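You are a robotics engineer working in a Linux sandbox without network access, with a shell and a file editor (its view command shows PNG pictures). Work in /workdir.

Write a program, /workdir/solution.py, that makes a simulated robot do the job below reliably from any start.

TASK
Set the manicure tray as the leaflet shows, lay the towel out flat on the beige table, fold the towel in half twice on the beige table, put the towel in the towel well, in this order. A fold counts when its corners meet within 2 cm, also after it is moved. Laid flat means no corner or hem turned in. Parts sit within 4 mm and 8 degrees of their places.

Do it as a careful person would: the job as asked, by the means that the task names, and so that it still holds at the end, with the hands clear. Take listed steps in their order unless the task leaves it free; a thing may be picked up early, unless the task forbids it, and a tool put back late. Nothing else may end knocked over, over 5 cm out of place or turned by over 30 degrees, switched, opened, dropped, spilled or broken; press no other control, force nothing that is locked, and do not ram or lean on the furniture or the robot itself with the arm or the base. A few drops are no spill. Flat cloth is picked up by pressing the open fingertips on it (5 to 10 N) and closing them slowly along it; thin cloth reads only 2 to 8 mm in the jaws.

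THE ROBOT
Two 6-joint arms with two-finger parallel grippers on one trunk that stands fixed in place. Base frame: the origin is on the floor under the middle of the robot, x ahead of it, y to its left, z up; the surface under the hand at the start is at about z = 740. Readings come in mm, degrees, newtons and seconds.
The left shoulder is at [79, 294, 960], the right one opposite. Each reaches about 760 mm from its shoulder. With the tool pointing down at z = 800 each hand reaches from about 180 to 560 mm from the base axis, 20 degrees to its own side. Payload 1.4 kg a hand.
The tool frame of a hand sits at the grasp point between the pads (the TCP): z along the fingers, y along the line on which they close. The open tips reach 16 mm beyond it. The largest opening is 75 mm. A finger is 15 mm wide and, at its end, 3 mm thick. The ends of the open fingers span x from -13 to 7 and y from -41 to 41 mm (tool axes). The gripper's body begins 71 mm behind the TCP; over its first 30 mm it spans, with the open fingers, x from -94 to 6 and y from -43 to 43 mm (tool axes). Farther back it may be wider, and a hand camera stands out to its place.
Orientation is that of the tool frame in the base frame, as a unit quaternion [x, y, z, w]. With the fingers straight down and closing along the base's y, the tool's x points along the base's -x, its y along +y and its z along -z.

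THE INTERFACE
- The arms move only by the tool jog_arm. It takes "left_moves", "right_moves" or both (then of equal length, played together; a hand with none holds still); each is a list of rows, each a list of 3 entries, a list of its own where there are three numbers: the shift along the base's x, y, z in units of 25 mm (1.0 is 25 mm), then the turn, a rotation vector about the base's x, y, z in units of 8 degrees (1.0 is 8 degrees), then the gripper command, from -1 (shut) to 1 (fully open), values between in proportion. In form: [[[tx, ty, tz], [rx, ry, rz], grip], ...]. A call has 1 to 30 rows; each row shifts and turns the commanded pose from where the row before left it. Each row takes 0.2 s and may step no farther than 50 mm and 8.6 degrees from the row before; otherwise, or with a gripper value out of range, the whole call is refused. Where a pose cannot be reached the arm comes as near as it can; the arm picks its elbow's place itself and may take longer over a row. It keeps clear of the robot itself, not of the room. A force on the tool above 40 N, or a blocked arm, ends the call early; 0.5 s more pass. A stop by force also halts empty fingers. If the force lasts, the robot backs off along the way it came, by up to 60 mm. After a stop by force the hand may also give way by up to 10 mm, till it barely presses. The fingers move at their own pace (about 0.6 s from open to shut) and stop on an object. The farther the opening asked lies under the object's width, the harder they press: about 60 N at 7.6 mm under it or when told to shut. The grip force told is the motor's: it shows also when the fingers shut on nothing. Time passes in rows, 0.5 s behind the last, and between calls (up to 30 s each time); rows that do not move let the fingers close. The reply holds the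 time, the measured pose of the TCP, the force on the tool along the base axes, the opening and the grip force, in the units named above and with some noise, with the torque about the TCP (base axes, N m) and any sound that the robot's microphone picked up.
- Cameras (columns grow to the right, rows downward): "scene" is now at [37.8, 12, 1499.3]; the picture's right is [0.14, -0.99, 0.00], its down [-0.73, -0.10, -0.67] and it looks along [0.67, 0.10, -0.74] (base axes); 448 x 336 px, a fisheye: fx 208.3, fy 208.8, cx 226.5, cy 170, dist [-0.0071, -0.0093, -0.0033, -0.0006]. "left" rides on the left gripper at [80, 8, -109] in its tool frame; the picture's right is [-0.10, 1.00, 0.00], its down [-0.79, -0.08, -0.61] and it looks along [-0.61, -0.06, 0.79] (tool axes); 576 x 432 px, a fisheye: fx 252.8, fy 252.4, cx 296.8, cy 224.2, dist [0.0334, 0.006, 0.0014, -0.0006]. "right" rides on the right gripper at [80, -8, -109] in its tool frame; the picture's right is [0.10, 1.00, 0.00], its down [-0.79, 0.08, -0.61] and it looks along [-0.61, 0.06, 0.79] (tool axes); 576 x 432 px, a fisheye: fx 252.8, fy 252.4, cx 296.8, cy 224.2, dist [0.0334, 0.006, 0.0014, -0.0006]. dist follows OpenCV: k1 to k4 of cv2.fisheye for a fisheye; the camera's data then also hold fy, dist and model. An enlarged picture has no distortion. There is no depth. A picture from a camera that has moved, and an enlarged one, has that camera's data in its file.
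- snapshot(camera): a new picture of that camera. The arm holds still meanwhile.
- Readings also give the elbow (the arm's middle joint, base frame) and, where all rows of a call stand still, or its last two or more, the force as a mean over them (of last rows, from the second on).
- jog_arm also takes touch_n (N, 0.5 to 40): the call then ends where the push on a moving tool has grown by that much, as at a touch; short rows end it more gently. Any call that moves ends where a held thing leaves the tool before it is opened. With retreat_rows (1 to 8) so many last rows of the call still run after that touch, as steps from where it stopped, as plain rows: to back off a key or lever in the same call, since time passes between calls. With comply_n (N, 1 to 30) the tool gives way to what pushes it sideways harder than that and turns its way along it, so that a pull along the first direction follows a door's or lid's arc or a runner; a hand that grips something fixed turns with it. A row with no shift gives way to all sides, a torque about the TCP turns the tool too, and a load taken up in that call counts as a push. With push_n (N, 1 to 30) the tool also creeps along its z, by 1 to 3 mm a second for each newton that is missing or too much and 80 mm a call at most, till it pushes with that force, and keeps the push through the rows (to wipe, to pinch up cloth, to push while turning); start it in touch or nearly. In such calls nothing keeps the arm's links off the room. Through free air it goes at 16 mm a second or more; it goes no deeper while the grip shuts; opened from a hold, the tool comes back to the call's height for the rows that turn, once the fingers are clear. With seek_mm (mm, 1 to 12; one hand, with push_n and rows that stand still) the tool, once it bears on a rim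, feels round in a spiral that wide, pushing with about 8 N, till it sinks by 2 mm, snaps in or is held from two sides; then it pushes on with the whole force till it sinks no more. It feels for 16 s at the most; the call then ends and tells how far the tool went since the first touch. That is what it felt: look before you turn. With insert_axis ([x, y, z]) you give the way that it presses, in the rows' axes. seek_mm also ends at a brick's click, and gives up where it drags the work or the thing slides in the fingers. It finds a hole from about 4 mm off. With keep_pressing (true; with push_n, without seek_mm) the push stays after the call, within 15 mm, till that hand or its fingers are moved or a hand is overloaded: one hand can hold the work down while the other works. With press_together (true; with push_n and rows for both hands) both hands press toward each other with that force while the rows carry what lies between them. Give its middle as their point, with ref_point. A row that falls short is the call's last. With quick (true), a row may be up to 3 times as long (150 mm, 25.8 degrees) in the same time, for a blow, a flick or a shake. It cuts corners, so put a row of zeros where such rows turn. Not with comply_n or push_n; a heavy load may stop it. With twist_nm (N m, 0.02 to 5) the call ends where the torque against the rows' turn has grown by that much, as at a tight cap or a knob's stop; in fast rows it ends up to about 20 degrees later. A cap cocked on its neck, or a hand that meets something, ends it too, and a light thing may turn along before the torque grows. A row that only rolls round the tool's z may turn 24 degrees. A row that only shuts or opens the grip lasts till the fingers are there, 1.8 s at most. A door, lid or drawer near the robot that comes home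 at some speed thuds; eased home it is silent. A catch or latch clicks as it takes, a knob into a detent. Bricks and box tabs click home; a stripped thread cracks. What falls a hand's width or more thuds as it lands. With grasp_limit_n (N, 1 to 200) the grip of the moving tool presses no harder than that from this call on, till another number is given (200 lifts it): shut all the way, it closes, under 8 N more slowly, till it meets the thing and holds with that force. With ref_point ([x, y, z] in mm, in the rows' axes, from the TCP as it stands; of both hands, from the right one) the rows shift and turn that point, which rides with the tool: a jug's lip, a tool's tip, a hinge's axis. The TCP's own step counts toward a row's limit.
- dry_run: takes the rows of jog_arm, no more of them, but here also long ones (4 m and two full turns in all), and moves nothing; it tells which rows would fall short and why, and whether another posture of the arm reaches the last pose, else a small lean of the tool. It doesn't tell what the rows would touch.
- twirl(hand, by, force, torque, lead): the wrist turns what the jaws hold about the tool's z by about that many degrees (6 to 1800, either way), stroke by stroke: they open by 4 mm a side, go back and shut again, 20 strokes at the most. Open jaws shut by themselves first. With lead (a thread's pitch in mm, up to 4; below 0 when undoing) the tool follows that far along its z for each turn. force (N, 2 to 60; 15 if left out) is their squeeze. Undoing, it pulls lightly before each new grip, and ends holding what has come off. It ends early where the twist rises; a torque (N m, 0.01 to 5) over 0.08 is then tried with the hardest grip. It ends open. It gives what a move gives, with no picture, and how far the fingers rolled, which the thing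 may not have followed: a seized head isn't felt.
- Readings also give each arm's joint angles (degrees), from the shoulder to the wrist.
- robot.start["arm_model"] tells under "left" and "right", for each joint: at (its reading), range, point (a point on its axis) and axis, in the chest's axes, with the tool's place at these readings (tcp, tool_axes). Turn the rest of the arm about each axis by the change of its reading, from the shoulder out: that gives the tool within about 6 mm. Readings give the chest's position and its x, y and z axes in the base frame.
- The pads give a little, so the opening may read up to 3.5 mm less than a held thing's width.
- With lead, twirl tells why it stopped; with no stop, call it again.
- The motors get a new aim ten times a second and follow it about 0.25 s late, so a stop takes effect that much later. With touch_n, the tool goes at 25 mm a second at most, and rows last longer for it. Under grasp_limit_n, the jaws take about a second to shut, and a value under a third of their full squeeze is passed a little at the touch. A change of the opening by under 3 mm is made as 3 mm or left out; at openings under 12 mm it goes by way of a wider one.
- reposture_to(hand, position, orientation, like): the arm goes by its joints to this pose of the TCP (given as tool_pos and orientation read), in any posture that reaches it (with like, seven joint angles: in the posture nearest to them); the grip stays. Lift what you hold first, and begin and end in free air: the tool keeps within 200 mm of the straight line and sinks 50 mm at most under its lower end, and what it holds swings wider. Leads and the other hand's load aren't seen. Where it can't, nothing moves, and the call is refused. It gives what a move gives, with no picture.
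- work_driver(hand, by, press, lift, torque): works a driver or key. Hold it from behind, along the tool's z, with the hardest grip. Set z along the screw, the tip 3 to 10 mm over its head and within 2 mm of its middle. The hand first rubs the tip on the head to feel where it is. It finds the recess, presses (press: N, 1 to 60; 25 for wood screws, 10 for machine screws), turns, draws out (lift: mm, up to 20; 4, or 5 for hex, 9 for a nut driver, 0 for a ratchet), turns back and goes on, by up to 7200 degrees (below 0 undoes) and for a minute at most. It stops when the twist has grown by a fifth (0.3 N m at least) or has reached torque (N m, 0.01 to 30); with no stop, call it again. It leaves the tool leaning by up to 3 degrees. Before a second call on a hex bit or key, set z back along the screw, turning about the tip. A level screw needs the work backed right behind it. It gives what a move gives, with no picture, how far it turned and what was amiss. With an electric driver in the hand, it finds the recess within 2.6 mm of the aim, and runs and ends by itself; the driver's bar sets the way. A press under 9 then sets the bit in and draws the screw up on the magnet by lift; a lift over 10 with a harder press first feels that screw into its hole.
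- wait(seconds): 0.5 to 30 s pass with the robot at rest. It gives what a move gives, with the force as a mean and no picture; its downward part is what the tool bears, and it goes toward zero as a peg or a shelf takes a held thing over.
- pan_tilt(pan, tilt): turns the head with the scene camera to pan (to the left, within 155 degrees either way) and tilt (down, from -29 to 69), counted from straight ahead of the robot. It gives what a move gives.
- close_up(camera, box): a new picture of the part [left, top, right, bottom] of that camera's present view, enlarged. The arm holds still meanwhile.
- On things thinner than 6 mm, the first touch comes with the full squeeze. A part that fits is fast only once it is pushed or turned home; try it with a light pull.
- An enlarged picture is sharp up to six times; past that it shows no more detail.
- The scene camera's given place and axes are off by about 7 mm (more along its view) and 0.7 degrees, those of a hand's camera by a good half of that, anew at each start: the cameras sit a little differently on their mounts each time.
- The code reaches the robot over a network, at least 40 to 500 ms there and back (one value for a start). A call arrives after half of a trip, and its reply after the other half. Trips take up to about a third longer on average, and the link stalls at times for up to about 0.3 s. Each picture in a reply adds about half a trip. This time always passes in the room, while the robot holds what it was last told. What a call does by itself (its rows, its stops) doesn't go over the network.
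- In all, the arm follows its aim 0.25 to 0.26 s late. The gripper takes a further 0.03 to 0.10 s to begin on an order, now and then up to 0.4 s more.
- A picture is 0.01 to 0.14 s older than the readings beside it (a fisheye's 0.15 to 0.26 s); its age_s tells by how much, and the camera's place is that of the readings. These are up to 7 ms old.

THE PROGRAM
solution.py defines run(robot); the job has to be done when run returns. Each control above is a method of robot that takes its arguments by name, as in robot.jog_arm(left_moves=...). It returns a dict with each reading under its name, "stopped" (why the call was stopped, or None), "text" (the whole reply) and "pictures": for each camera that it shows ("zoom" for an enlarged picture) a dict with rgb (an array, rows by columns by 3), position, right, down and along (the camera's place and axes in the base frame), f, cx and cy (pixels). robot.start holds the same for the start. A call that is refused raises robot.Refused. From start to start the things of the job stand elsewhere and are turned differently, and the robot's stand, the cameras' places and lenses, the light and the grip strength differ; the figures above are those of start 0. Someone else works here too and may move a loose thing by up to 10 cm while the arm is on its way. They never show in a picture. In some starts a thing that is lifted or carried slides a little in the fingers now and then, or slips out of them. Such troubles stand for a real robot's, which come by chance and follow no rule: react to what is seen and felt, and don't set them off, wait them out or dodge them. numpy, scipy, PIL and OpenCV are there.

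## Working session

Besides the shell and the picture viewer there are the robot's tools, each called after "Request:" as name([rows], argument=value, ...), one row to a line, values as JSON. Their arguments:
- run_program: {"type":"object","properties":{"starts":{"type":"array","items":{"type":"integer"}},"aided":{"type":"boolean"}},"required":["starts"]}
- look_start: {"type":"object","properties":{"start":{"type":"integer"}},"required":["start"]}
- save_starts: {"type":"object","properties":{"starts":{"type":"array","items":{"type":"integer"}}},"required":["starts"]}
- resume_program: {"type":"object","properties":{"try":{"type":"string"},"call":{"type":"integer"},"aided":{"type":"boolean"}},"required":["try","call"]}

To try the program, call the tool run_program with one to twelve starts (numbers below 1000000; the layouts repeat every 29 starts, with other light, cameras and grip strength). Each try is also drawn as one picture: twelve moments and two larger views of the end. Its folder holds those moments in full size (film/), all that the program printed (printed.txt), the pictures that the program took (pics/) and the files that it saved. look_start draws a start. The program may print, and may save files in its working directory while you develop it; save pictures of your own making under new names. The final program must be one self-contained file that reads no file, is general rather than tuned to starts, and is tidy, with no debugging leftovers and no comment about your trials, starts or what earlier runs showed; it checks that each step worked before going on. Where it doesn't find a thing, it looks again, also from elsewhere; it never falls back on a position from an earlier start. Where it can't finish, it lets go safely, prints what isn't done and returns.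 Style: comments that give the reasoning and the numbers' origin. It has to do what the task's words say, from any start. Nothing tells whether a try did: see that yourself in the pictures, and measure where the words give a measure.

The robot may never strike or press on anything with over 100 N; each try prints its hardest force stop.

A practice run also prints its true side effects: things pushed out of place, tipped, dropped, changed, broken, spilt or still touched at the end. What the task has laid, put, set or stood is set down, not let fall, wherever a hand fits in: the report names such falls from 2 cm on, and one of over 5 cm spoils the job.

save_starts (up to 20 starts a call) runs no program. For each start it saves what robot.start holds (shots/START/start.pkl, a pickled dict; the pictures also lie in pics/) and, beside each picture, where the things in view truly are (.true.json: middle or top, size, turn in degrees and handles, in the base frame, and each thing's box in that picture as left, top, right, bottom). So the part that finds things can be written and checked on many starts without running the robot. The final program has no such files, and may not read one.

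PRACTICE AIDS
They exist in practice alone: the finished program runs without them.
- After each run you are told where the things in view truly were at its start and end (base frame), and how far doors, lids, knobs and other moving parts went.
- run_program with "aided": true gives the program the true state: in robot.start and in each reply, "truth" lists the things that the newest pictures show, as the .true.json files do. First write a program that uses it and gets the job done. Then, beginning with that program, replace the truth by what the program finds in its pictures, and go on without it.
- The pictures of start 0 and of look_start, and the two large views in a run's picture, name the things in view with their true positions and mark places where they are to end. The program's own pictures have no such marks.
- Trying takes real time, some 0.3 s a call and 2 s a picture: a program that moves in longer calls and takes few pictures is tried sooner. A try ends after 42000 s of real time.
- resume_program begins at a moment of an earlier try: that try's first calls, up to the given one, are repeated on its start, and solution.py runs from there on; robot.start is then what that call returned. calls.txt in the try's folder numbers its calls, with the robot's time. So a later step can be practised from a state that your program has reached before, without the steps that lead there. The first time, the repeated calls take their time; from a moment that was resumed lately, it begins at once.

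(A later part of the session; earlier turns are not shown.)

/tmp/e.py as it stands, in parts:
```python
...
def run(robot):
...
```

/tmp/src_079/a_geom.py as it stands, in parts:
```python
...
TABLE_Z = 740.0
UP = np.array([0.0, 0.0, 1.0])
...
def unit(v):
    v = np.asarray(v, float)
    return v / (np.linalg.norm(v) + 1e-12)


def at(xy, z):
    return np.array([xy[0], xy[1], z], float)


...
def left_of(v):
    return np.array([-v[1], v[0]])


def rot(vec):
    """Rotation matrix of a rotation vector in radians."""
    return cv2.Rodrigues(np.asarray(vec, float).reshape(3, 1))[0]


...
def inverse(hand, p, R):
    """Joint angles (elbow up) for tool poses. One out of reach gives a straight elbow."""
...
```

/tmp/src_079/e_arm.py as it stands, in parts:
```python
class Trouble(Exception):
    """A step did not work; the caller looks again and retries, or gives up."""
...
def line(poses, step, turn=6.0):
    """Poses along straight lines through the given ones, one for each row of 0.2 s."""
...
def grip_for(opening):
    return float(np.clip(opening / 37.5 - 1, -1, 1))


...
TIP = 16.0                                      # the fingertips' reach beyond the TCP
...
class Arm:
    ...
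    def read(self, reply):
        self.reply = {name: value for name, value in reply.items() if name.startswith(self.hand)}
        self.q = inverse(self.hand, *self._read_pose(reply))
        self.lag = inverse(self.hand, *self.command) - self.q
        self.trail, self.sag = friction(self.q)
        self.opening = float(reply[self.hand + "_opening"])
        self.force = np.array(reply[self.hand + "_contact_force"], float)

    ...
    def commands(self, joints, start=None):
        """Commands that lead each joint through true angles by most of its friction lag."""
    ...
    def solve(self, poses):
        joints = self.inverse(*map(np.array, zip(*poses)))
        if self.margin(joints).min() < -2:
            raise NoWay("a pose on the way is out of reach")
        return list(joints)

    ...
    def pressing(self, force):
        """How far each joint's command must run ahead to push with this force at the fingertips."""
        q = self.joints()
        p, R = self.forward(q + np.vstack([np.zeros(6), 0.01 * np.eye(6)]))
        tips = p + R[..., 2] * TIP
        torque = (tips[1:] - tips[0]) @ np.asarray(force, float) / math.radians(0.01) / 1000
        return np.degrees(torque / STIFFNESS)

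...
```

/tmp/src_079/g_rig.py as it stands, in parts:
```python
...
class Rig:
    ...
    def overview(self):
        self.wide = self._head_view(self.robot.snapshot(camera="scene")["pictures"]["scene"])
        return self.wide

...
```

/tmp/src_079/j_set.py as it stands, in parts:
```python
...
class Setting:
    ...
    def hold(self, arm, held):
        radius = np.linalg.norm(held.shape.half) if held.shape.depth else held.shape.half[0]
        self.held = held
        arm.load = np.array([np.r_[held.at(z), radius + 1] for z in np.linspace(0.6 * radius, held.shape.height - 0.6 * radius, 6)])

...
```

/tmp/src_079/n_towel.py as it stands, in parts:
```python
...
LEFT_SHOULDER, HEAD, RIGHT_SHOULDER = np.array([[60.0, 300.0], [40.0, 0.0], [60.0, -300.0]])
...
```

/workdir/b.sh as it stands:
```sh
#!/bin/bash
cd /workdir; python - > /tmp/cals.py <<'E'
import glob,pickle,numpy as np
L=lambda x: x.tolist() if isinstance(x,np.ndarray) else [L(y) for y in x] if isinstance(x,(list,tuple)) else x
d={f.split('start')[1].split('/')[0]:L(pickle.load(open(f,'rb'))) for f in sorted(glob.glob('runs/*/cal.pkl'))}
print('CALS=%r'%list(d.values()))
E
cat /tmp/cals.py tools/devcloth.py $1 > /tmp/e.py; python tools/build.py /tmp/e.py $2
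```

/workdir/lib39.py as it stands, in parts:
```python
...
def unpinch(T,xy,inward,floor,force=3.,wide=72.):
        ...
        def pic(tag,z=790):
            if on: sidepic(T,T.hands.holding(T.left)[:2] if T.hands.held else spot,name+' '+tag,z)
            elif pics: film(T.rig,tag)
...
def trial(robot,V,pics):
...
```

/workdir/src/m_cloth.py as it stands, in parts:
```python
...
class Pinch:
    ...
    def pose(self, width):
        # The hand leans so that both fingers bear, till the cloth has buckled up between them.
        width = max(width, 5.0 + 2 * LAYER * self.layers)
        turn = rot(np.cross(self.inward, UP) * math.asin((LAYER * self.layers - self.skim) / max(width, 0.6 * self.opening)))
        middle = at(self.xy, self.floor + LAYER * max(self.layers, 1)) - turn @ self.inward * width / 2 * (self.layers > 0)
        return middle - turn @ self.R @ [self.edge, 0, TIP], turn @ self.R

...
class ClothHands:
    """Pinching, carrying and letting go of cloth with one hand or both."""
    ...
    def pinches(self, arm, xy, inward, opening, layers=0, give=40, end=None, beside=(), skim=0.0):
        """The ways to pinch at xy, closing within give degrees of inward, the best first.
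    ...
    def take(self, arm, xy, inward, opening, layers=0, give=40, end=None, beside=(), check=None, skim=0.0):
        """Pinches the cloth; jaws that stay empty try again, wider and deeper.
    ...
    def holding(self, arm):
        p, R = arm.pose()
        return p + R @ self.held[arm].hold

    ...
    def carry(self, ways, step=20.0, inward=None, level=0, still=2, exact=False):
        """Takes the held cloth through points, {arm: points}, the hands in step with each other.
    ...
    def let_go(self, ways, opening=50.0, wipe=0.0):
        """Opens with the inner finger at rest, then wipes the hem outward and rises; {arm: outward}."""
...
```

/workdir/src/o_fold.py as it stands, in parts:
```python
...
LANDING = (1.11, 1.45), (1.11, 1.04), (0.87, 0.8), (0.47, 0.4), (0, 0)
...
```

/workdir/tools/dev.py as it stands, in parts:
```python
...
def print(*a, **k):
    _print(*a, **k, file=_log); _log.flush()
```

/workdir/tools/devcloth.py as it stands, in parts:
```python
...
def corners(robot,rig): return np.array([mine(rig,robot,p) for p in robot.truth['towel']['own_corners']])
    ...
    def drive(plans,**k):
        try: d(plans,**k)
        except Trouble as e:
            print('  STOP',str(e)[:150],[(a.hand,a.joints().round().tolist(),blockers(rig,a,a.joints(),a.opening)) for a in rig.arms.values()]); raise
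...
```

View /workdir/v/m.png

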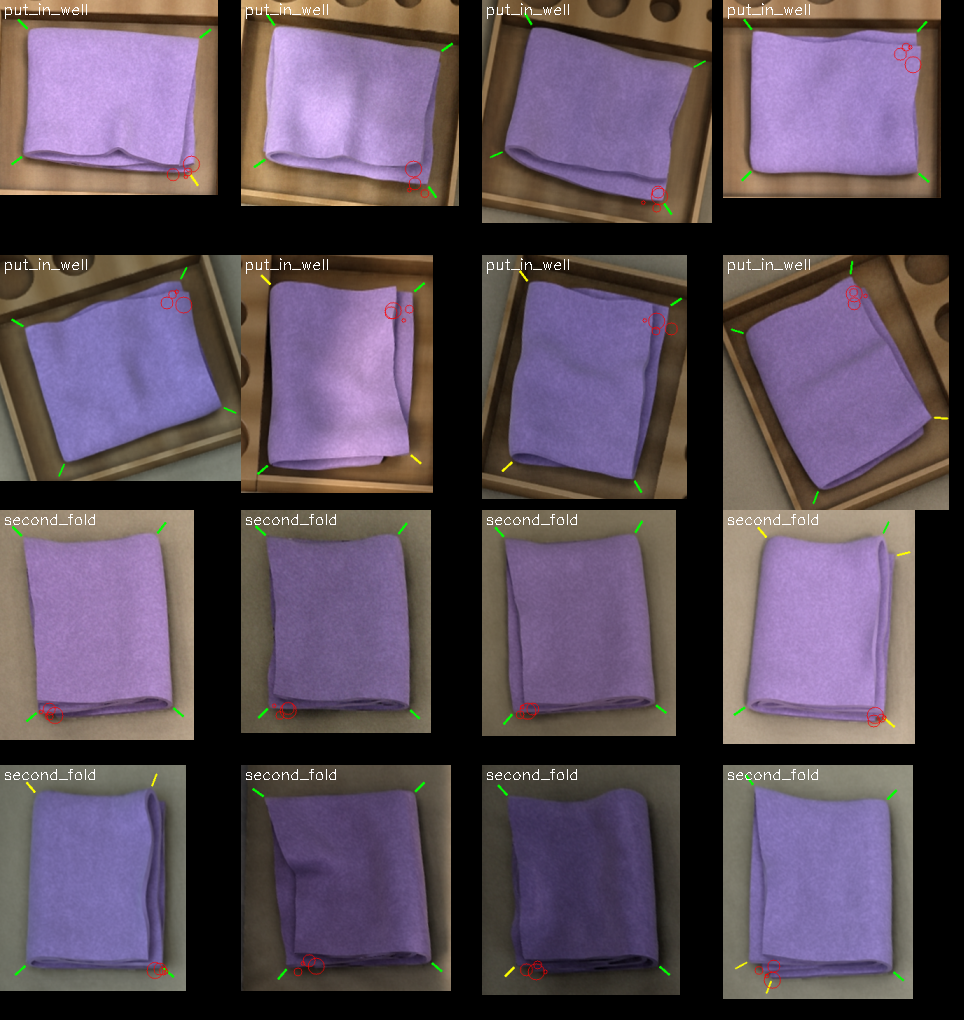

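```bash
cd /workdir && cat lib39.py exp39.py; for d in runs/079_*; do echo $d; grep -vE '^ pinch|^site|^None|^turn|^lay|  let' $d/log.txt | cut -c1-170 | tail -12; done | head -90
```

```text
def side_cam(T,xy):
    a=T.right; best=None
    for d in (230,270,320):
        for z in (800,840,880,920):
            for off in (0,-25,25,-45):
                h=a.heading(xy)+off; p=at(xy-d*rz(h)[:2,0],z); q=a.inverse(p,tool_R(h,75))
                if a.margin(q)>3 and T.rig.room.gaps(a,[q],10.,ORDER)[0]>15: return T.rig.room.travel(a,q,10.,skip=ORDER)
def sidepic(T,xy,tag,z=790):
    a=T.right; v=a.look(); s=125
    im=a.look_closely(v,at(xy,z)+np.array([[s,0,0],[-s,0,0],[0,s,0],[0,-s,0]]),0).rgb
    im=cv2.resize(im[::-1,::-1] if v.R[2,1]>0 else im,(440,440*im.shape[0]//im.shape[1]),interpolation=cv2.INTER_AREA); cv2.putText(im,tag,(3,14),0,.5,(255,255,255),1)
    _n[0]+=1; cv2.imwrite('s%02d.png'%_n[0],im[...,::-1])
def state(robot,T,o,order=None):
    c=corners(robot,T.rig); mid,sz,turn=cv2.minAreaRect(o.points.astype(np.float32)); u=rz(turn)[:2,0]; v=left_of(u)
    if sz[0]<sz[1]: u,v=v,u
    r=np.array(mid)-c[:,:2].mean(0); A=np.c_[u*np.sign(r@u),-v*np.sign(r@v)]
    order=np.argsort(c[:,2]) if order is None else order
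    return order,(c[order[1:]]-c[order[0]])[:,:2]@A,spatial.distance.pdist(c[:,:2]).max(),np.array(mid),A.T,np.sort(sz)[::-1]
import copy
def unpinch(T,xy,inward,floor,force=3.,wide=72.):
    H=T.hands; a=T.left; p=H.held[a]; q=copy.copy(p); q.xy=xy; q.R=p.turned(inward); q.inward=q.R@p.R.T@p.inward; q.floor=floor
    ws=list(np.arange(a.opening+3,wide,5.))+[wide]*2
    P,R=q.pose(a.opening); way=a.commands(a.solve(line([a.pose(),(P,R)],5.0))); push=a.pressing([0,0,-force])
    q2=copy.copy(q); poses=[]
    for k,w in enumerate(ws):
        q2.skim=LAYER*q.layers*min(1,k/4); poses.append(q2.pose(w))
    run=a.commands(a.solve(poses),a.inverse(P,R))
    drive({a:(way+[way[-1]+push*k for k in (.5,1)]+[c+push for c in run],[a.grip]*(2+len(way))+[grip_for(w) for w in ws])})
    H.held.pop(a); P,R=a.pose(); a.through([(P+20*UP,R),(P+65*UP,R)],step=10.)
def transfer(T,S,pic,goal,leads,floor,edge=1,shift=0.,D=58.,release='drop',drop=36.):
    _,_,_,m,A,sz=S; H=T.hands; a=T.left
    inward=A[0] if edge==0 else -A[1]; across=A[1] if edge==0 else -A[0]; L=sz[edge]; hand=np.sign(across@left_of(inward))
    lever,hang=L/2-D,L-D; hold=m-lever*inward+shift*across,inward,D+15,4.7,10; landings=[]
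    for lead in leads or [-inward]:
        g=goal+shift*hand*left_of(-lead)
        way=[at(g+(lever-back*hang)*lead,floor+up*hang+drop) for back,up in LANDING]; way[0][2]=floor+hang+92
        end=max(way[1:],key=lambda point: np.linalg.norm(point[:2]-LEFT_SHOULDER)),-lead
        landings.append((min((p.cost for p in H.pinches(a,*hold,end)),default=np.inf)+25*len(landings),way,end))
    landings.sort(key=lambda l:l[0])
    if landings[0][0]>150: raise Trouble('no pinch')
    p=H.take(a,*hold,landings[0][2]); w=a.opening; pic('pinched %.1f'%w); over=hold[0]+.6*hang*inward
    H.carry({a:[at(hold[0]+10*inward,TABLE_Z+50),at(over,TABLE_Z+hang+15),at(over,TABLE_Z+hang+90)]},14,{a:inward},2); pic('lifted',850)
    for _,way,(_,inw) in landings:
        with contextlib.suppress(NoWay):
            H.carry({a:way[:1]},14,{a:inw},2); H.carry({a:way[1:]},12,{a:inw},2,exact=True); pic('down'); miss=(H.holding(a)-way[-1]).round().astype(int).tolist()
            if release=='pin': unpinch(T,way[-1][:2],inw,floor)
            else: H.let_go({a:-inw},*((72.,) if release=='wide' else ()))
            return 'w %.1f pitch %d cost %.0f'%(w,p.pitch,p.cost)+(' lead %d %s'%(round(-inw@leads[0]),miss) if leads else '')
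    raise Trouble('no way')
def series(robot,F,variants,pics):
    T=F.towel; o=T.look(); S=state(robot,T,o); spot=S[3]; print('START',S[1].round().astype(int).tolist(),'%.0f'%S[2],S[5].round())
    for name,k in variants:
        well=name[0]=='W'; on=pics and not well
        def pic(tag,z=790):
            if on: sidepic(T,T.hands.holding(T.left)[:2] if T.hands.held else spot,name+' '+tag,z)
            elif pics: film(T.rig,tag)
        if on:
            with contextlib.suppress(Trouble): side_cam(T,S[3])
        lw=-F.to_holes if k.get('edge',1) else left_of(F.to_holes)
        where=(F.well,[lw,-lw],TABLE_Z+TRAY_FLOOR) if well else (spot,None,TABLE_Z)
        try: note=transfer(T,S,pic,*where,**k); pic('after')
        except Trouble as e:
            note='TROUBLE %s'%str(e)[:80]; T.put_down()
            if 'no pinch' in note: print('VAR',name,note); continue
        T.last=name; o=T.look(); N=state(robot,T,o,S[0])
        print('VAR',name,'delta',(N[1]-S[1]).round().astype(int).tolist(),'gap %.0f -> %.0f'%(S[2],N[2]),N[5].round(),'top',robot.truth['towel']['top_z'],'miss',((N[3]-where[0])@N[4].T).round(),note,'t %d'%robot.t); S=N
        if S[2]>45 or well: break
_choose3=Folding.choose
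def _choose4(F,*a):
    r=_choose3(F,*a)
    if F.folds==2: raise KeyError
    return r
Folding.choose=_choose4
def trial(robot,V,pics):
    robot=Counted(robot); rig=load_cal(robot); tell_stops(rig); S=fake_set(rig,robot)
    try:
        S.make_room(); F=Folding(S); T=F.towel; F.follow_tray(); spy(robot,T,False); F.is_true=lambda o: True; look=T.look; capped(T,8); print('side',F.side)
        try: F.finish()
        except KeyError: T.look=look; series(robot,F,V,pics)
    except (Trouble,SystemError) as e: print('TROUBLE',e)
    except Exception:
        import traceback; print('EXC',traceback.format_exc()[-900:])
def run(robot):
    V=[('S0',dict()),('S30',dict(shift=30)),('Sp',dict(shift=15,release='pin')),('Hp',dict(edge=0,shift=15,release='pin'))]
    k=int(robot.start['left_tool_pos'][0]*10)%4
    trial(robot,(V*3)[k:k+3]+[('WS',dict(shift=15)),('WH',dict(edge=0,shift=15,release='pin'))],True)
runs/079_start1
   GAPS [ 2. 11. 11.  9.  9.  2.] [[3, 11], [2, 9], [2, 0], [0, 0]] [750 761 766 743]
put_in_well call 139 t 290 [[304, 391, 750], [303, 389, 761], [303, 380, 766], [301, 380, 743]] open 0.27 top 777.0 sides [11 10 23 13] area 243 rect [184. 142.]
   GAPS [ 2. 11. 11.  9.  9.  2.] [[3, 11], [2, 9], [2, 0], [0, 0]] [750 761 766 743]
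START [[3, 11], [2, 9], [2, 0]] 11 [184. 142.]
S0 call 169 t 345 [[314, 394, 750], [305, 386, 761], [301, 371, 765], [316, 380, 743]] open 0.28 top 772.0 sides [15 16 28 15] area 240 rect [176. 146.]
VAR S0 delta [[-5, 3], [-12, -2], [-18, -8]] gap 11 -> 26 [176. 146.] top 772.0 miss [ 3. -4.] w 10.3 pitch -20 cost 39 t 345
S30 call 200 t 400 [[311, 404, 746], [303, 396, 758], [294, 375, 763], [314, 389, 743]] open 0.29 top 770.0 sides [16 23 30 15] area 238 rect [176. 147.]
VAR S30 delta [[-2, 1], [-1, 0], [-3, -7]] gap 26 -> 33 [176. 147.] top 770.0 miss [-9. -5.] w 9.9 pitch -20 cost 35 t 400
Sp call 232 t 461 [[330, 413, 745], [317, 406, 758], [306, 384, 762], [332, 392, 743]] open 0.29 top 772.0 sides [19 24 32 21] area 244 rect [177. 151.]
VAR Sp delta [[-1, 6], [-6, 5], [-5, 3]] gap 33 -> 37 [177. 151.] top 772.0 miss [-3. -6.] w 9.9 pitch -20 cost 25 t 461
WS call 255 t 509 [[395, 12, 749], [385, 29, 753], [352, 46, 757], [330, -27, 749]] open 0.28 top 782.0 sides [20 37 78 76] area 237 rect [160. 172.]
VAR WS delta [[-33, 45], [-39, 45], [-51, 35]] gap 37 -> 79 [172. 160.] top 782.0 miss [-8.  4.] w 10.6 pitch -10 cost 25 lead -1 [-3, -1, 0] t 509
runs/079_start10
   GAPS [ 4. 12.  6. 14.  8.  6.] [[2, 6], [-1, 8], [2, -6], [0, 0]] [748 759 763 743]
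put_in_well call 191 t 375 [[301, 338, 748], [298, 340, 759], [301, 326, 763], [299, 332, 743]] open 0.28 top 774.0 sides [11 14 20  8] area 240 rect [180. 144.]
   GAPS [ 4. 12.  6. 14.  8.  6.] [[2, 6], [-1, 8], [2, -6], [0, 0]] [748 759 763 743]
START [[2, 6], [-1, 8], [2, -6]] 14 [180. 144.]
S30 call 221 t 426 [[302, 346, 748], [299, 341, 757], [299, 323, 762], [297, 340, 743]] open 0.26 top 774.0 sides [10 18 25  9] area 234 rect [181. 139.]
VAR S30 delta [[2, 0], [3, -7], [0, -11]] gap 14 -> 23 [181. 139.] top 774.0 miss [-4. -4.] w 11.3 pitch -10 cost 22 t 426
Sp call 251 t 480 [[308, 345, 748], [300, 337, 757], [302, 320, 762], [300, 339, 743]] open 0.27 top 775.0 sides [14 17 26 11] area 237 rect [186. 139.]
VAR Sp delta [[3, 0], [-2, -3], [-1, -2]] gap 23 -> 26 [186. 139.] top 775.0 miss [ 3. -0.] w 13.3 pitch -10 cost 6 t 480
Hp call 282 t 539 [[314, 339, 749], [308, 333, 755], [310, 317, 762], [312, 334, 743]] open 0.26 top 776.0 sides [10 17 25  8] area 237 rect [181. 139.]
VAR Hp delta [[-6, -1], [-4, 1], [-4, 2]] gap 26 -> 23 [181. 139.] top 776.0 miss [13. -5.] w 12.1 pitch 0 cost 0 t 539
WS call 303 t 582 [[385, -25, 753], [382, -19, 759], [362, -23, 767], [376, -20, 749]] open 0.26 top 787.0 sides [ 8 21 23 11] area 233 rect [146. 176.]
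VAR WS delta [[6, 2], [6, 7], [2, 3]] gap 23 -> 23 [176. 146.] top 787.0 miss [-3.  1.] w 12.1 pitch 30 cost 37 lead -1 [-1, 5, -1] t 582
runs/079_start12
side -1
draw_corner call 82 t 160 [[280, 210, 767], [459, 316, 743], [634, 242, 743], [523, 343, 743]] open 0.61 top 768.0 sides [209 190 150 277] area 525 rect [342. 239.]
first_fold call 224 t 489 [[388, 165, 743], [387, 420, 743], [391, 430, 747], [377, 179, 748]] open 0.52 top 761.0 sides [255  11 251  18] area 461 rect [177. 274.]
   GAPS [255. 265.  18.  11. 241. 251.] [[0, 0], [-6, 255], [-2, 265], [-11, 14]] [743 743 747 748]
second_fold call 242 t 525 [[388, 416, 764], [384, 413, 743], [389, 422, 747], [382, 429, 759]] open 0.27 top 778.0 sides [21 11 15 15] area 244 rect [184. 145.]
   GAPS [ 5.  6. 14. 10. 16. 10.] [[4, 3], [0, 0], [5, 9], [-2, 16]] [764 743 747 759]
TROUBLE cap
runs/079_start13
   GAPS [250. 267.  10.  18. 240. 257.] [[5, 267], [-5, 17], [0, 0], [2, 257]] [751 749 743 743]
second_fold call 176 t 368 [[341, 372, 748], [338, 373, 761], [343, 361, 765], [339, 362, 743]] open 0.28 top 773.0 sides [13 13 22 11] area 241 rect [177. 146.]
   GAPS [ 3. 11. 10. 13. 11.  4.] [[2, 10], [-1, 11], [4, -1], [0, 0]] [748 761 765 743]
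put_in_well call 178 t 368 [[341, 372, 748], [338, 373, 761], [343, 361, 765], [339, 362, 743]] open 0.28 top 773.0 sides [13 13 22 11] area 241 rect [178. 146.]
   GAPS [ 3. 11. 10. 13. 11.  4.] [[2, 10], [-1, 11], [4, -1], [0, 0]] [748 761 765 743]
START [[2, 10], [-1, 11], [4, -1]] 13 [178. 146.]
Hp call 209 t 440 [[353, 368, 747], [344, 368, 753], [347, 355, 766], [349, 357, 743]] open 0.27 top 774.0 sides [10 18 23 12] area 241 rect [177. 144.]
VAR Hp delta [[1, 1], [-5, 0], [-6, -1]] gap 13 -> 14 [177. 144.] top 774.0 miss [10. -3.] w 13.3 pitch -10 cost 6 t 440
VAR S0 TROUBLE no pinch
VAR S30 TROUBLE no pinch
VAR WS TROUBLE no pinch
TROUBLE no clear way for the right arm
runs/079_start16
   GAPS [ 1.  9. 11. 10. 13.  5.] [[3, 11], [4, 12], [5, 2], [0, 0]] [749 759 764 743]
put_in_well call 156 t 337 [[302, 439, 749], [303, 440, 759], [304, 430, 764], [299, 428, 743]] open 0.27 top 776.0 sides [10 11 21 12] area 247 rect [184. 145.]
   GAPS [ 1.  9. 11. 10. 13.  5.] [[3, 11], [4, 12], [5, 2], [0, 0]] [749 759 764 743]
START [[3, 11], [4, 12], [5, 2]] 13 [184. 145.]
Hp call 187 t 402 [[308, 439, 745], [310, 444, 754], [313, 435, 765], [302, 428, 743]] open 0.27 top 778.0 sides [10 14 25 12] area 251 rect [189. 147.]
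VAR Hp delta [[3, 0], [4, 4], [6, 5]] gap 13 -> 18 [189. 147.] top 778.0 miss [ 4. -1.] w 14.4 pitch 10 cost 1 t 402
S0 call 216 t 456 [[312, 454, 749], [310, 453, 754], [304, 432, 761], [303, 435, 743]] open 0.27 top 778.0 sides [ 5 22 18 21] area 252 rect [186. 152.]
VAR S0 delta [[1, 9], [-3, 2], [-9, -10]] gap 18 -> 23 [186. 152.] top 778.0 miss [-0. -3.] w 12.5 pitch -10 cost 7 t 456
S30 call 247 t 514 [[315, 461, 745], [313, 459, 751], [305, 436, 760], [298, 433, 743]] open 0.28 top 779.0 sides [ 6 25 18 32] area 253 rect [191. 153.]
VAR S30 delta [[6, 10], [6, 9], [5, 7]] gap 23 -> 33 [191. 153.] top 779.0 miss [-3. -2.] w 11.4 pitch -20 cost 9 t 514
WS call 270 t 563 [[408, 63, 749], [404, 68, 752], [376, 70, 766], [367, 65, 749]] open 0.28 top 783.0 sides [ 7 31 19 41] area 248 rect [157. 176.]
VAR WS delta [[-3, 10], [-7, 9], [-10, 6]] gap 33 -> 41 [176. 157.] top 783.0 miss [-0. -4.] w 11.0 pitch -10 cost 15 lead -1 [-3, -4, 2] t 563
runs/079_start18
   GAPS [252. 265.  13.  13. 243. 256.] [[10, 265], [1, 13], [0, 0], [0, 256]] [751 750 743 743]
second_fold call 176 t 397 [[316, 340, 749], [312, 335, 759], [313, 329, 765], [309, 330, 743]] open 0.27 top 776.0 sides [11  8 22 13] area 238 rect [185. 136.]
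   GAPS [ 6. 11. 12.  6.  6.  4.] [[7, 10], [3, 5], [4, -1], [0, 0]] [749 759 765 743]
put_in_well call 178 t 397 [[316, 340, 749], [312, 335, 759], [313, 329, 765], [309, 330, 743]] open 0.27 top 776.0 sides [11  8 22 13] area 238 rect [185. 136.]
   GAPS [ 6. 11. 12.  6.  6.  4.] [[7, 10], [3, 5], [4, -1], [0, 0]] [749 759 765 743]
START [[7, 10], [3, 5], [4, -1]] 12 [185. 136.]
Sp call 213 t 467 [[318, 325, 747], [311, 316, 755], [311, 313, 761], [311, 312, 743]] open 0.26 top 775.0 sides [13  6 18 15] area 231 rect [187. 136.]
VAR Sp delta [[1, 2], [-3, -1], [-4, 2]] gap 12 -> 15 [187. 136.] top 775.0 miss [-0. -8.] w 11.6 pitch 49 cost 52 t 467
Hp call 245 t 536 [[311, 326, 748], [311, 320, 754], [314, 316, 761], [304, 309, 743]] open 0.27 top 773.0 sides [ 8  8 21 19] area 239 rect [193. 136.]
VAR Hp delta [[3, 3], [9, 5], [11, 3]] gap 15 -> 18 [193. 136.] top 773.0 miss [8. 4.] w 15.6 pitch 0 cost 2 t 536
S0 call 279 t 600 [[307, 312, 743], [308, 309, 750], [308, 300, 761], [381, 268, 742]] open 0.27 top 778.0 sides [ 7 14 81 86] area 242 rect [193. 142.]
VAR S0 delta [[-70, 50], [-68, 52], [-71, 48]] gap 18 -> 86 [193. 142.] top 778.0 miss [ 5. -8.] w 9.5 pitch 49 cost 36 t 600
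runs/079_start2
   GAPS [2. 8. 6. 9. 8. 6.] [[4, -7], [3, -9], [0, 0], [6, -1]] [758 747 743 766]
put_in_well call 176 t 400 [[349, 115, 758], [348, 113, 747], [346, 122, 743], [352, 120, 766]] open 0.27 top 775.0 sides [11 10 23  9] area 240 rect [189. 139.]
   GAPS [2. 8. 6. 9. 8. 6.] [[4, -7], [3, -9], [0, 0], [6, -1]] [758 747 743 766]
START [[3, 9], [4, 7], [6, 1]] 9 [189. 139.]
Hp call 207 t 468 [[356, 115, 757], [353, 112, 748], [355, 123, 743], [358, 122, 765]] open 0.27 top 771.0 sides [ 9 12 22 10] area 239 rect [187. 140.]
VAR Hp delta [[-3, 3], [-2, 1], [-3, -1]] gap 9 -> 11 [187. 140.] top 771.0 miss [12.  2.] w 12.5 pitch -10 cost 29 t 468
VAR S0 TROUBLE no pinch
VAR S30 TROUBLE no pinch
VAR WS TROUBLE no pinch
  STOP the arm stopped: row 6 (row 6: the arm would meet the other arm; short by 4.0 mm and 3.0 degrees) [('left', [-53.0, 50.0, -4.0, -75.0, -24.0, -38.0], {'tray': (-2,
WH call 241 t 543 [[289, -191, 763], [283, -195, 754], [285, -184, 749], [292, -185, 771]] open 0.27 top 777.0 sides [11 12 23 10] area 240 rect [188. 139.]
VAR WH delta [[0, 0], [3, -1], [4, 0]] gap 11 -> 13 [188. 139.] top 777.0 miss [ 4. -0.] TROUBLE the arm stopped: row 6 (row 6: the arm would meet the other arm; short by
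runs/079_start20
second_fold call 142 t 278 [[302, 68, 756], [310, 63, 748], [308, 73, 743], [309, 71, 763]] open 0.27 top 779.0 sides [12 11 20 10] area 230 rect [179. 137.]
   GAPS [ 9.  8.  8. 10.  8.  2.] [[-6, -5], [2, -10], [0, 0], [1, -2]] [756 748 743 763]
put_in_well call 144 t 278 [[302, 68, 756], [310, 63, 748], [308, 73, 743], [309, 71, 763]] open 0.27 top 779.0 sides [12 11 20 10] area 230 rect [179. 138.]
```

```bash
cd /workdir && ls runs | cut -c1-3 | uniq -c | tail -22 | tr '\n' ' '; python tools/deltas.py 066 067 068 069 070 072 073 074 075 076 077 078 2>&1 | cut -c1-150
```

```text
      1 058      12 059      12 060      12 061       1 062       1 063       1 064       1 065       1 066       1 067      12 068      12 069      12 070      12 071       1 072       1 073       1 074      12 075      12 076      10 078      10 079      12 080 068:0    [[4,12],[-8,5],[-1,3]]     [[1,3],[6,4],[2,1]]            14>16/16 turn   89 tilt 0 -> 12.4 miss [-2,3,1] slant 0 yaw -2
068:10   [[1,10],[-7,5],[-1,3]]     [[4,3],[2,1],[-2,-4]]          10>16/14 turn  110 tilt 0 -> 12.7 miss [1,9,-2] slant 10 yaw -1
068:14   [[8,9],[5,11],[6,2]]       [[-1,-1],[-2,1],[0,0]]         12>12/11 turn   90 tilt 10 -> 11.9 miss [1,5,0] slant 1 yaw -2
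068:3    [[5,9],[-4,14],[1,5]]      [[3,3],[1,5],[1,4]]            14>19/15 turn   94 tilt 0 -> 14.3 miss [-1,7,-2] slant 11 yaw 2
068:5    [[10,13],[4,18],[13,14]]   [[-6,3],[-11,1],[-16,-2]]      20>21/16 turn  -26 tilt 0 -> 10.8 miss [4,-3,-4] slant 1 yaw -0
068:8    [[8,9],[5,12],[3,1]]       [[-1,2],[0,6],[-1,0]]          13>18/17 turn   95 tilt 0 -> 10.5 miss [1,11,-3] slant 10 yaw -0
069:147  [[8,5],[4,12],[6,-3]]      [[-6,-2],[-12,-5],[-10,0]]     15>11/11 turn  -14 tilt 10 -> 13.9 miss [8,-2,3] slant 22 yaw 2
069:149  [[4,9],[-2,16],[4,4]]      [[2,1],[-5,-1],[-9,-3]]        16>16/13 turn    5 tilt 10 -> 13.1 miss [1,2,-4] slant 15 yaw -0
069:150  [[8,10],[-1,3],[0,-4]]     [[-12,4],[-14,0],[-17,-1]]     16>22/17 turn  -22 tilt 0 -> 10.4 miss [10,-5,0] slant 2 yaw 0
069:152  [[2,8],[0,15],[3,10]]      [[0,1],[5,0],[2,-4]]           15>16/ 9 turn   30 tilt 10 -> 13.3 miss [1,2,-4] slant 1 yaw -0
069:154  [[3,9],[5,11],[2,-3]]      [[3,0],[2,2],[0,2]]            14>15/15 turn   12 tilt 10 -> 14.4 miss [5,-1,-4] slant 1 yaw -0
069:158  [[0,5],[1,9],[-1,-4]]      [[3,5],[-2,3],[-1,0]]          13>16/16 turn   -3 tilt 0 -> 12.4 miss [7,-4,3] slant 11 yaw -1
069:160  [[3,11],[-4,4],[1,-3]]     [[4,2],[-2,4],[-4,-1]]         14>20/15 turn   82 tilt 0 -> 12.5 miss [-3,7,-5] slant 9 yaw -1
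069:166  [[0,5],[2,11],[1,-6]]      [[5,5],[-2,3],[-2,4]]          17>16/16 turn   -3 tilt 0 -> 12.9 miss [6,0,-3] slant 1 yaw 0
069:168  [[3,9],[-2,7],[0,-1]]      [[5,8],[7,5],[4,-5]]           11>23/19 turn   89 tilt 0 -> 13.2 miss [0,18,7] slant 32 yaw -4
070:1    [[5,12],[-1,10],[4,-1]]    [[-2,-2],[-6,-4],[-6,-5]]      13>17/13 turn   88 tilt 0 -> 9.9 miss [-1,5,0] slant 0 yaw -2
070:11   [[-1,9],[-7,6],[-3,-3]]    [[4,2],[0,0],[-4,-3]]          13>21/12 turn  -11 tilt 0 -> 14.4 miss [8,12,6] slant 2 yaw -0
070:13   [[5,15],[-8,4],[2,3]]      [[-1,-2],[-8,-2],[-3,1]]       16>21/21 turn   -9 tilt 0 -> 14.1 miss [9,10,12] slant 3 yaw -1
070:16   [[6,13],[2,13],[6,2]]      [[-7,-7],[-9,-8],[-11,-9]]     14>14/13 turn  100 tilt 0 -> 11.0 miss [-3,4,2] slant 1 yaw -2
070:28   [[0,6],[4,16],[2,0]]       [[4,2],[6,2],[6,3]]            17>21/16 turn  112 tilt 10 -> 13.1 miss [2,14,12] slant 1 yaw -0
070:4    [[1,7],[-5,6],[9,1]]       [[-1,4],[-5,-5],[-15,-1]]      15>14/14 turn    2 tilt 10 -> 11.2 miss [5,3,-3] slant 16 yaw -0
070:7    [[1,11],[-4,7],[7,2]]      [[4,1],[-4,-1],[-5,0]]         12>14/14 turn   23 tilt 0 -> 13.8 miss [2,16,6] slant 0 yaw -1
070:9    [[6,11],[-2,7],[5,1]]      [[-4,1],[-5,4],[-8,4]]         12>13/12 turn   11 tilt 0 -> 9.0 miss [6,0,-3] slant 1 yaw -0
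078:1    [[2,10],[3,11],[2,2]]      [[5,-1],[4,3],[5,1]]           11>16/11 turn   90 tilt 0 -> 14.1 miss [-1,2,0] slant 0 yaw -1
078:10   [[2,6],[2,9],[2,-6]]       [[11,10],[11,12],[11,14]]      15>24/21 turn  103 tilt 20 -> 11.3 miss [-3,10,0] slant 8 yaw -3
078:13   [[5,13],[-8,6],[2,-1]]     [[-3,-7],[-7,-6],[-10,-8]]     14>18/17 turn -174 tilt 30 -> 13.7 miss [-1,4,0] slant 1 yaw 1
078:18   [[1,6],[-2,8],[-1,-6]]     [[-1,3],[-15,1],[-15,-1]]      14>22/17 turn   78 tilt 20 -> 12.8 miss [0,2,2] slant 0 yaw -2
078:2    [[7,5],[2,7],[4,-9]]       [[0,4],[0,2],[-3,-1]]          16>19/19 turn -176 tilt 30 -> 10.7 miss [1,2,1] slant 1 yaw 1
078:27   [[4,12],[4,19],[10,12]]    [[2,0],[3,-1],[-3,-7]]         19>20/14 turn  171 tilt 20 -> 13.7 miss [-4,1,1] slant 1 yaw 1
078:5    [[10,15],[-5,-2],[6,-1]]   [[-2,5],[-4,9],[-5,12]]        23>22/22 turn  158 tilt 30 -> 15.0 miss [-10,5,0] slant 3 yaw 2
median [[0.3, 2.2], [-1.8, 1.0], [-2.7, -0.5]] mad [[4.8, 2.6], [6.0, 3.3], [6.3, 3.2]]
```

```bash
cd /workdir && ls runs/079_start16 | head -30; sed -n 168,186p runs/079_start16/calls.txt | cut -c1-260; cat src/e_arm.py
```

```text
calls.txt
ck_137.pkl
ck_154.pkl
ck_156.pkl
ck_187.pkl
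ck_216.pkl
ck_247.pkl
ck_270.pkl
ck_34.pkl
ck_67.pkl
ck_99.pkl
film
film.png
log.txt
pics
printed.txt
s07.png
s08.png
s09.png
s10.png
s12.png
s13.png
s14.png
s15.png
s17.png
s18.png
s19.png
s20.png
solution.py
t01.pkl
168 368.9 s snapshot
169 369.3 s close_up
170 369.7 s dry_run
171 372.4 s jog_arm
172 373.4 s dry_run
173 379.3 s jog_arm
174 379.5 s snapshot
175 379.8 s close_up
176 385.3 s jog_arm
177 387.9 s jog_arm
178 388.1 s snapshot
179 388.4 s close_up
180 388.8 s dry_run
181 394.9 s jog_arm
182 395.9 s reposture_to
183 396.2 s dry_run
184 401.7 s jog_arm
185 402.6 s reposture_to
186 402.9 s snapshot


class Trouble(Exception):
    """A step did not work; the caller looks again and retries, or gives up."""


class NoWay(Trouble):
    """A move was not begun, because no clear way for it was found."""


def between(a, b, t):
    """The pose a fraction t of the way from pose a to pose b."""
    return a[0] + (b[0] - a[0]) * t, rot(rotvec(b[1] @ a[1].T) * t) @ a[1]


def pose_gap(a, b):
    cos = (np.sum(a[1] * b[1]) - 1) / 2
    return np.linalg.norm(b[0] - a[0]), math.degrees(math.acos(max(-1.0, min(1.0, cos))))


def line(poses, step, turn=6.0):
    """Poses along straight lines through the given ones, one for each row of 0.2 s."""
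    out = []
    for a, b in zip(poses[:-1], poses[1:]):
        mm, deg = pose_gap(a, b)
        n = int(max(mm / step, deg / turn)) + 1
        out += [between(a, b, (i + 1) / n) for i in range(n)]
    return out


def grip_for(opening):
    return float(np.clip(opening / 37.5 - 1, -1, 1))


def friction(q):
    """Degrees by which each joint trails its command either way, and by which it sags; read off the arm.

    At the shoulder and at the wrist's pitch both grow with the lever (in m) of the weight beyond."""
    r = np.radians(q)
    hand = -0.125 * math.sin(r[1] + r[2] + r[3])
    whole = 0.264 * math.sin(r[1]) + 0.252 * math.cos(r[1] + r[2] - 0.24) + hand
    return (np.array([0.35, max(0.1 + 3.35 * whole, 0.6), 1.05, 0.78 + 3.3 * abs(hand), 0.85, 0.85]),
            np.array([0.0, -0.55 * whole, 0.0, -0.1, 0.0, 0.0]))


STIFFNESS = np.array([80.0, 80.0, 80.0, 10.0, 10.0, 10.0])      # each joint gives way like a spring, N m per radian
EMPTY = 1.5                                     # jaws that read less than this hold nothing
TIP = 16.0                                      # the fingertips' reach beyond the TCP
# Corrections of an arm, all found anew from pictures of the tray: six joint zeros, their
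# play and their sag (degrees), the shift (mm) and lean (degrees) of the arm's foot, and the
# shift and turn of the camera on its mount. Their usual values, and their spread:
CORRECTION_START = np.r_[np.zeros(6), -0.16, -0.08, -0.03, -0.02, -0.12, -0.08,
                         -0.1, 0.25, 0.35, -0.85, -0.5, 0.0, 0.0, 0.0, 0.0, 0.0, -1.0, np.zeros(6)]
CORRECTION_SPREAD = np.r_[[3.0] * 6, [0.06] * 6, [0.3] * 6, [5.0] * 3, [0.4] * 2, [3.5] * 3, [0.35] * 3]


def corrected_joints(q, lean, fix):
    """True joint angles from those read: each joint sags in step with the weight's lever on it."""
    r = np.radians(q)
    pitch = r[1] + r[2] + r[3]
    lever = np.array([r[0], math.sin(r[1]), math.cos(r[1] + r[2]), math.sin(pitch), math.sin(r[4]) * math.cos(pitch),
                      math.sin(pitch) * math.sin(r[5]) + math.cos(pitch) * math.cos(r[5]) * math.sin(r[4])])
    return q + fix[:6] + fix[6:12] * lean + fix[12:18] * lever


def footing(hand, fix):
    """Turn and shift that take the arm's own frame to the frame of the table."""
    foot, R = np.array([60.0, 300.0 * SIDE[hand], 900.0]), rx(fix[21]) @ ry(fix[22])
    return R, foot + fix[18:21] - R @ foot


def drive(plans, **options):
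    """Plays commanded joint angles and grips, {arm: (commands, grips)}, for one arm or both."""
    arms = list(plans)
    todo = [{arm: (forward(arm.hand, plans[arm][0][k]), float(plans[arm][1][k])) for arm in arms}
            for k in range(len(plans[arms[0]][0]))]
    while todo:
        steps, last = [], {arm: (arm.command, arm.grip) for arm in arms}
        for step in todo:
            # A row may be 50 mm and 8.6 degrees long at the most.
            n = int(max(max(mm / 48.0, deg / 8.3) for mm, deg in (pose_gap(last[arm][0], step[arm][0]) for arm in arms))) + 1
            steps += [{arm: (between(last[arm][0], step[arm][0], (i + 1) / n), step[arm][1]) for arm in arms} for i in range(n)]
            last = step
        count = math.ceil(len(steps) / math.ceil(len(steps) / 30))
        moves = {arm.hand + "_moves": jog_rows(arm.command, [step[arm] for step in steps[:count]]) for arm in arms}
        reply = arms[0].robot.jog_arm(**moves, **options)
        for arm in arms:
            arm.command, arm.grip = steps[count - 1][arm]
            arm.read(reply)
        why = reply.get("stopped") or next((text for name, text in reply.items() if "out of reach" in name), None)
        if why:
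            for arm in (arms[0], arms[0].other):
                arm.resume(reply)
            # Cloth that settles in the jaws ends a call just as a thing that falls out does.
            if "left the tool" not in why or min(arm.opening for arm in arms) < EMPTY:
                raise Trouble("the arm stopped: %s" % why)
            count = int(re.search(r"row (\d+)", why).group(1))
        todo = steps[count:]


def allowed(ways):
    """Whether the robot's self-check passes these runs of true joint angles, {arm: joints}."""
    moves = {}
    for arm, joints in ways.items():
        picks = np.linspace(0, len(joints) - 1, min(len(joints), 30)).round().astype(int)
        moves[arm.hand + "_moves"] = jog_rows(arm.command, [(forward(arm.hand, arm.to_reading(joints[k])), arm.grip) for k in picks])
    try:
        return "would meet" not in arm.robot.dry_run(**moves)["text"]
    except arm.robot.Refused:
        return True


def jog_rows(pose, steps):
    rows = []
    for (p, R), grip in steps:
        rows.append([((p - pose[0]) / 25).tolist(), (np.degrees(rotvec(R @ pose[1].T)) / 8).tolist(), grip])
        pose = p, R
    return rows


class Arm:
    """Moves one arm through true poses, making up for its reading errors and its friction."""

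    def __init__(self, robot, hand):
        self.robot, self.hand, self.other = robot, hand, None
        self.set_fix(CORRECTION_START.copy())
        self.grip = 1.0
        self.load = np.zeros((0, 4))            # spheres (tool axes, radius) over what it carries
        self.command = self._read_pose(robot.start)
        self.lead = np.zeros(6)                 # how far the command leads each joint, as a share of its friction
        self.read(robot.start)
        view = View(robot.start["pictures"][hand])
        p, R = self.command
        self.mount = R.T @ (view.p - p), R.T @ view.R

    def set_fix(self, fix):
        self.fix, self.foot = fix, footing(self.hand, fix)

    def _read_pose(self, reply):
        return (np.array(reply[self.hand + "_tool_pos"], float),
                Rotation.from_quat(reply[self.hand + "_orientation"]).as_matrix())

    def read(self, reply):
        self.reply = {name: value for name, value in reply.items() if name.startswith(self.hand)}
        self.q = inverse(self.hand, *self._read_pose(reply))
        self.lag = inverse(self.hand, *self.command) - self.q
        self.trail, self.sag = friction(self.q)
        self.opening = float(reply[self.hand + "_opening"])
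        self.force = np.array(reply[self.hand + "_contact_force"], float)

    def resume(self, reply):
        """A stop of either arm leaves both commands unknown; gives the present pose as a new one."""
        self.command, self.lead = self._read_pose(reply), np.zeros(6)
        try:
            reply = self.robot.reposture_to(hand=self.hand, position=self.command[0].tolist(),
                                            orientation=list(reply[self.hand + "_orientation"]),
                                            like=list(reply[self.hand + "_joint angles"]))
        except self.robot.Refused:
            pass
        self.read(reply)

    @property
    def lean(self):
        """Which way each joint's play is taken up, from -1 to 1."""
        return np.clip((self.lag - self.sag) / (0.5 * self.trail), -1, 1)

    def joints(self):
        return corrected_joints(self.q, self.lean, self.fix)

    def forward(self, q):
        p, axes = forward(self.hand, np.asarray(q))
        return p @ self.foot[0].T + self.foot[1], self.foot[0] @ axes

    def inverse(self, p, axes):
        return inverse(self.hand, (p - self.foot[1]) @ self.foot[0], self.foot[0].T @ axes)

    def pose(self):
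        return self.forward(self.joints())

    def heading(self, p):
        return math.degrees(math.atan2(p[1] - 300.0 * SIDE[self.hand], p[0] - 60.0))

    def camera_in_tool(self, fix=None):
        fix = self.fix if fix is None else fix
        return self.mount[0] + fix[23:26], rot(np.radians(fix[26:29])) @ self.mount[1]

    def to_reading(self, q_true, lean=0.0):
        return q_true - (corrected_joints(q_true, lean, self.fix) - q_true)

    def margin(self, q):
        """Degrees left to the nearest joint limit at true joint angles, less for poses out of reach."""
        return joint_margin(q - self.fix[:6])

    def commands(self, joints, start=None):
        """Commands that lead each joint through true angles by most of its friction lag."""
        out, last = [], self.joints() if start is None else start
        for q in joints:
            moving = np.abs(q - last) > 0.04
            self.lead, last = np.where(moving, 0.85 * np.sign(q - last), self.lead), np.where(moving, q, last)
            trail, sag = friction(q)
            out.append(np.clip(self.to_reading(q, self.lead) + sag + self.lead * trail, JOINT_LOW + [1, 1, 20, 1, 1, 1], JOINT_HIGH - 1))
        return out

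    def play(self, joints, opening=None, still=1, **options):
        commands = self.commands(joints)
        commands += commands[-1:] * still
        drive({self: (commands, [self.grip if opening is None else grip_for(opening)] * len(commands))}, **options)

    def solve(self, poses):
        joints = self.inverse(*map(np.array, zip(*poses)))
        if self.margin(joints).min() < -2:
            raise NoWay("a pose on the way is out of reach")
        return list(joints)

    def through(self, poses, step=25.0, turn=6.0, opening=None, still=1, **options):
        """Straight lines from where the tool is through true poses; step is mm a row."""
        self.play(self.solve(line([self.pose()] + list(poses), step, turn)), opening, still, **options)

    def curve(self, corners, step=35.0, start=None):
        """Joint angles on straight lines in joint space, easing in and out."""
        joints, last = [], self.joints() if start is None else start
        for q in corners:
            mm, deg = pose_gap(forward(self.hand, last), forward(self.hand, q))
            n = int(1.3 * max(mm / step, deg / 7.0, np.abs(q - last).max() / 8.0)) + 1
            joints += [last + (q - last) * (k - 0.08 * math.sin(2 * math.pi * k)) for k in np.arange(1, n + 1) / n]
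            last = q
        return joints

    def swing(self, corners, opening=None, step=35.0):
        self.play(self.curve(corners, step), opening)

    def settle(self, p, R, mm=0.8, tries=5):
        """Brings the tool at rest to a true pose in free air, joint by joint."""
        want = self.solve([(p, R)])[0]
        for _ in range(tries):
            far, deg = pose_gap(self.pose(), (p, R))
            if far < mm and deg < 0.6 * mm:
                break
            miss = want - self.joints()
            # A joint that is already pulled the right way needs only the missing
            # angle; one that has to turn back must cross its dead band first.
            pull = (self.lag - self.sag) / self.trail
            there = np.abs(miss) < np.array([0.05, 0.05, 0.06, 0.12, 0.15, 0.25])
            self.lead = np.where(there, 0.7 * pull, np.where(pull * np.sign(miss) > 0.5, pull, 0.7 * np.sign(miss)))
            drive({self: ([self.q + np.where(there, 0.0, miss) + self.sag + self.lead * self.trail] * 2, [self.grip] * 2)})
        return pose_gap(self.pose(), (p, R))[0]

    def pressing(self, force):
        """How far each joint's command must run ahead to push with this force at the fingertips."""
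        q = self.joints()
        p, R = self.forward(q + np.vstack([np.zeros(6), 0.01 * np.eye(6)]))
        tips = p + R[..., 2] * TIP
        torque = (tips[1:] - tips[0]) @ np.asarray(force, float) / math.radians(0.01) / 1000
        return np.degrees(torque / STIFFNESS)

    def jaws(self, opening, rows=2, **options):
        """Sets the opening in mm while the arm holds still."""
        self.grip = grip_for(opening)
        still = [[[0, 0, 0], [0, 0, 0], self.grip]] * rows
        self.read(self.robot.jog_arm(**{self.hand + "_moves": still}, **options))
        return self.opening

    def _placed(self, pic):
        view = View(pic)
        p, R = self.pose()
        mount_p, mount_R = self.camera_in_tool()
        view.p, view.R = p + R @ mount_p, R @ mount_R
        return view

    def look(self):
        """A picture from the hand's camera, with the camera's corrected place."""
        return self._placed(self.robot.snapshot(camera=self.hand)["pictures"][self.hand])

    def look_closely(self, view, points, border=12):
        """An enlarged picture of the part of a view that holds these points."""
        box = box_around(view, points, border, 96)
        return self._placed(self.robot.close_up(camera=self.hand, box=box)["pictures"]["zoom"])


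def box_around(view, points, border, least):
    """A square box inside the picture; least is the side at which enlarging stays sharp."""
    px = view.project(points)
    low, high = px.min(0), px.max(0)
    size = np.array(view.rgb.shape[1::-1], float)
    half = min(max((high - low).max() / 2 + border, least / 2), size.min() / 2 - 1)
    middle = np.clip((low + high) / 2, half, size - half - 1)
    return [int(round(v)) for v in np.r_[middle - half, middle + half]]
```

```bash
cd /workdir && python - <<'E'
s=open('lib39.py').read()
a=s.index('def unpinch'); b=s.index('def series')
new='''def unpinch(H,arm,point,inward,pull=0.,force=3.,leans=(.05,-.15),wide=70.):
    pinch, R = H.held[arm], arm.pose()[1]; sign=np.sign(R[:2, 1] @ inward); A=np.c_[at(inward,0),at(left_of(inward),0),UP]
    way, widths = R[:, 1] * sign, list(np.arange(arm.opening, wide, 5.0)) + [wide] * 2
    turns = [rot(np.cross(at(inward, 0), UP) * (lean - math.asin(way[2]))) for lean in np.linspace(*leans, len(widths))]
    poses = [(point - k*at(inward,0) - turn @ (way * mm / 2 + R @ [pinch.edge, 0, TIP]), turn @ R) for mm, turn,k in zip(widths, turns,np.linspace(0,pull,len(widths)))]
    down, up = line([arm.pose(), poses[0]], 5.0) + poses[:1]*2, [(poses[-1][0] + mm * UP, poses[-1][1]) for mm in (5, 15, 30, 45, 60)]
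    push=arm.pressing([0,0,-force]); log=[]; robot=H.rig.robot; H.rig.overview(); c0=corners(robot,H.rig); k0=c0[:,2].argmin()
    def tip():
        p,R=arm.pose(); H.rig.overview(); log.append(((p+R@[pinch.edge,sign*arm.opening/2,TIP]-point)@A).round().astype(int).tolist()+[int(round((corners(robot,H.rig)-c0)[k0]@A[:,0]))])
    drive({arm:(arm.commands(arm.solve(down))+np.outer([0]*(len(down)-2)+[.5,1],push),[arm.grip]*len(down))}); tip()
    drive({arm:(arm.commands(arm.solve(poses),arm.inverse(*poses[0]))+push[None],[grip_for(w) for w in widths[1:]+widths[-1:]])}); tip()
    drive({arm:(arm.commands(arm.solve(up),arm.inverse(*poses[-1])),[arm.grip]*len(up))}); tip(); print('   tips',log)
    del H.held[arm]
def transfer(T,S,pic,goal,leads,floor,edge=0,shift=0.,D=58.,release=None,drop=36.):
    _,_,_,m,A,sz=S; H=T.hands; a=T.left
    inward,across,L=A[0],A[1],sz[0]
    if edge==2: d=A[0]*sz[0]-A[1]*sz[1]; L=np.linalg.norm(d)-6; inward=unit(d); across=left_of(inward)
    hand=np.sign(across@left_of(inward))
    lever,hang=L/2-D,L-D; hold=m-lever*inward+shift*across,inward,min(D+15,75),4.7,10; landings=[]
    for lead in leads or [-inward]:
        g=goal+shift*hand*left_of(-lead)
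        way=[at(g+(lever-back*hang)*lead,floor+up*hang+drop) for back,up in LANDING]; way[0][2]=floor+hang+92
        end=max(way[1:],key=lambda point: np.linalg.norm(point[:2]-LEFT_SHOULDER)),-lead
        landings.append((min((p.cost for p in H.pinches(a,*hold,end)),default=np.inf)+25*len(landings),way,end))
    landings.sort(key=lambda l:l[0])
    if landings[0][0]>150: raise Trouble('no pinch')
    p=H.take(a,*hold,landings[0][2]); w=a.opening; pic('pinched %.1f'%w); over=hold[0]+.6*hang*inward
    H.carry({a:[at(hold[0]+10*inward,TABLE_Z+50),at(over,TABLE_Z+hang+15),at(over,TABLE_Z+hang+90)]},14,{a:inward},2); pic('lifted',850)
    for _,way,(_,inw) in landings:
        with contextlib.suppress(NoWay):
            H.carry({a:way[:1]},14,{a:inw},2); H.carry({a:way[1:]},12,{a:inw},2,exact=True); pic('down'); miss=(H.holding(a)-way[-1]).round().astype(int).tolist()
            if release: unpinch(H,a,at(way[-1],floor+14),inw,**release)
            else: H.let_go({a:-inw})
            return 'w %.1f pitch %d cost %.0f'%(w,p.pitch,p.cost)+(' lead %d %s'%(round(-inw@leads[0]),miss) if leads else '')
    raise Trouble('no way')
def _set(H,arm,point,inward,skip=()):
    try: unpinch(H,arm,point,inward,leans=(0,-.1))
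    except NoWay: print('DROPPED'); H.let_go({arm:-inward})
ClothHands.set_down=_set
'''
s=s[:a]+new+s[b:]
s=s.replace("k.get('edge',1)","k.get('edge',0)")
open('lib40.py','w').write(s)
open('exp40.py','w').write(s+'''def run(robot):
    pin=dict(pull=12.,leans=(0,-.1))
    V=[('Dd',dict(edge=2,D=62.)),('Hp',dict(shift=15,release=pin)),('Dp',dict(edge=2,D=62.,release=pin)),('H35d',dict(shift=35)),('H35p',dict(shift=35,release=pin))]
    k=int(robot.start['left_tool_pos'][0]*10)%5
    trial(robot,(V*3)[k:k+5]+[('WH',dict(shift=15,release=pin))],True)
''')
E
grep -n "self.robot" src/g_rig.py | head -3; ./b.sh exp40.py
```

```text
56:        self.robot = robot
74:        self.wide = self._head_view(self.robot.snapshot(camera="scene")["pictures"]["scene"])
79:        return self._head_view(self.robot.close_up(camera="scene", box=box)["pictures"]["zoom"])
```

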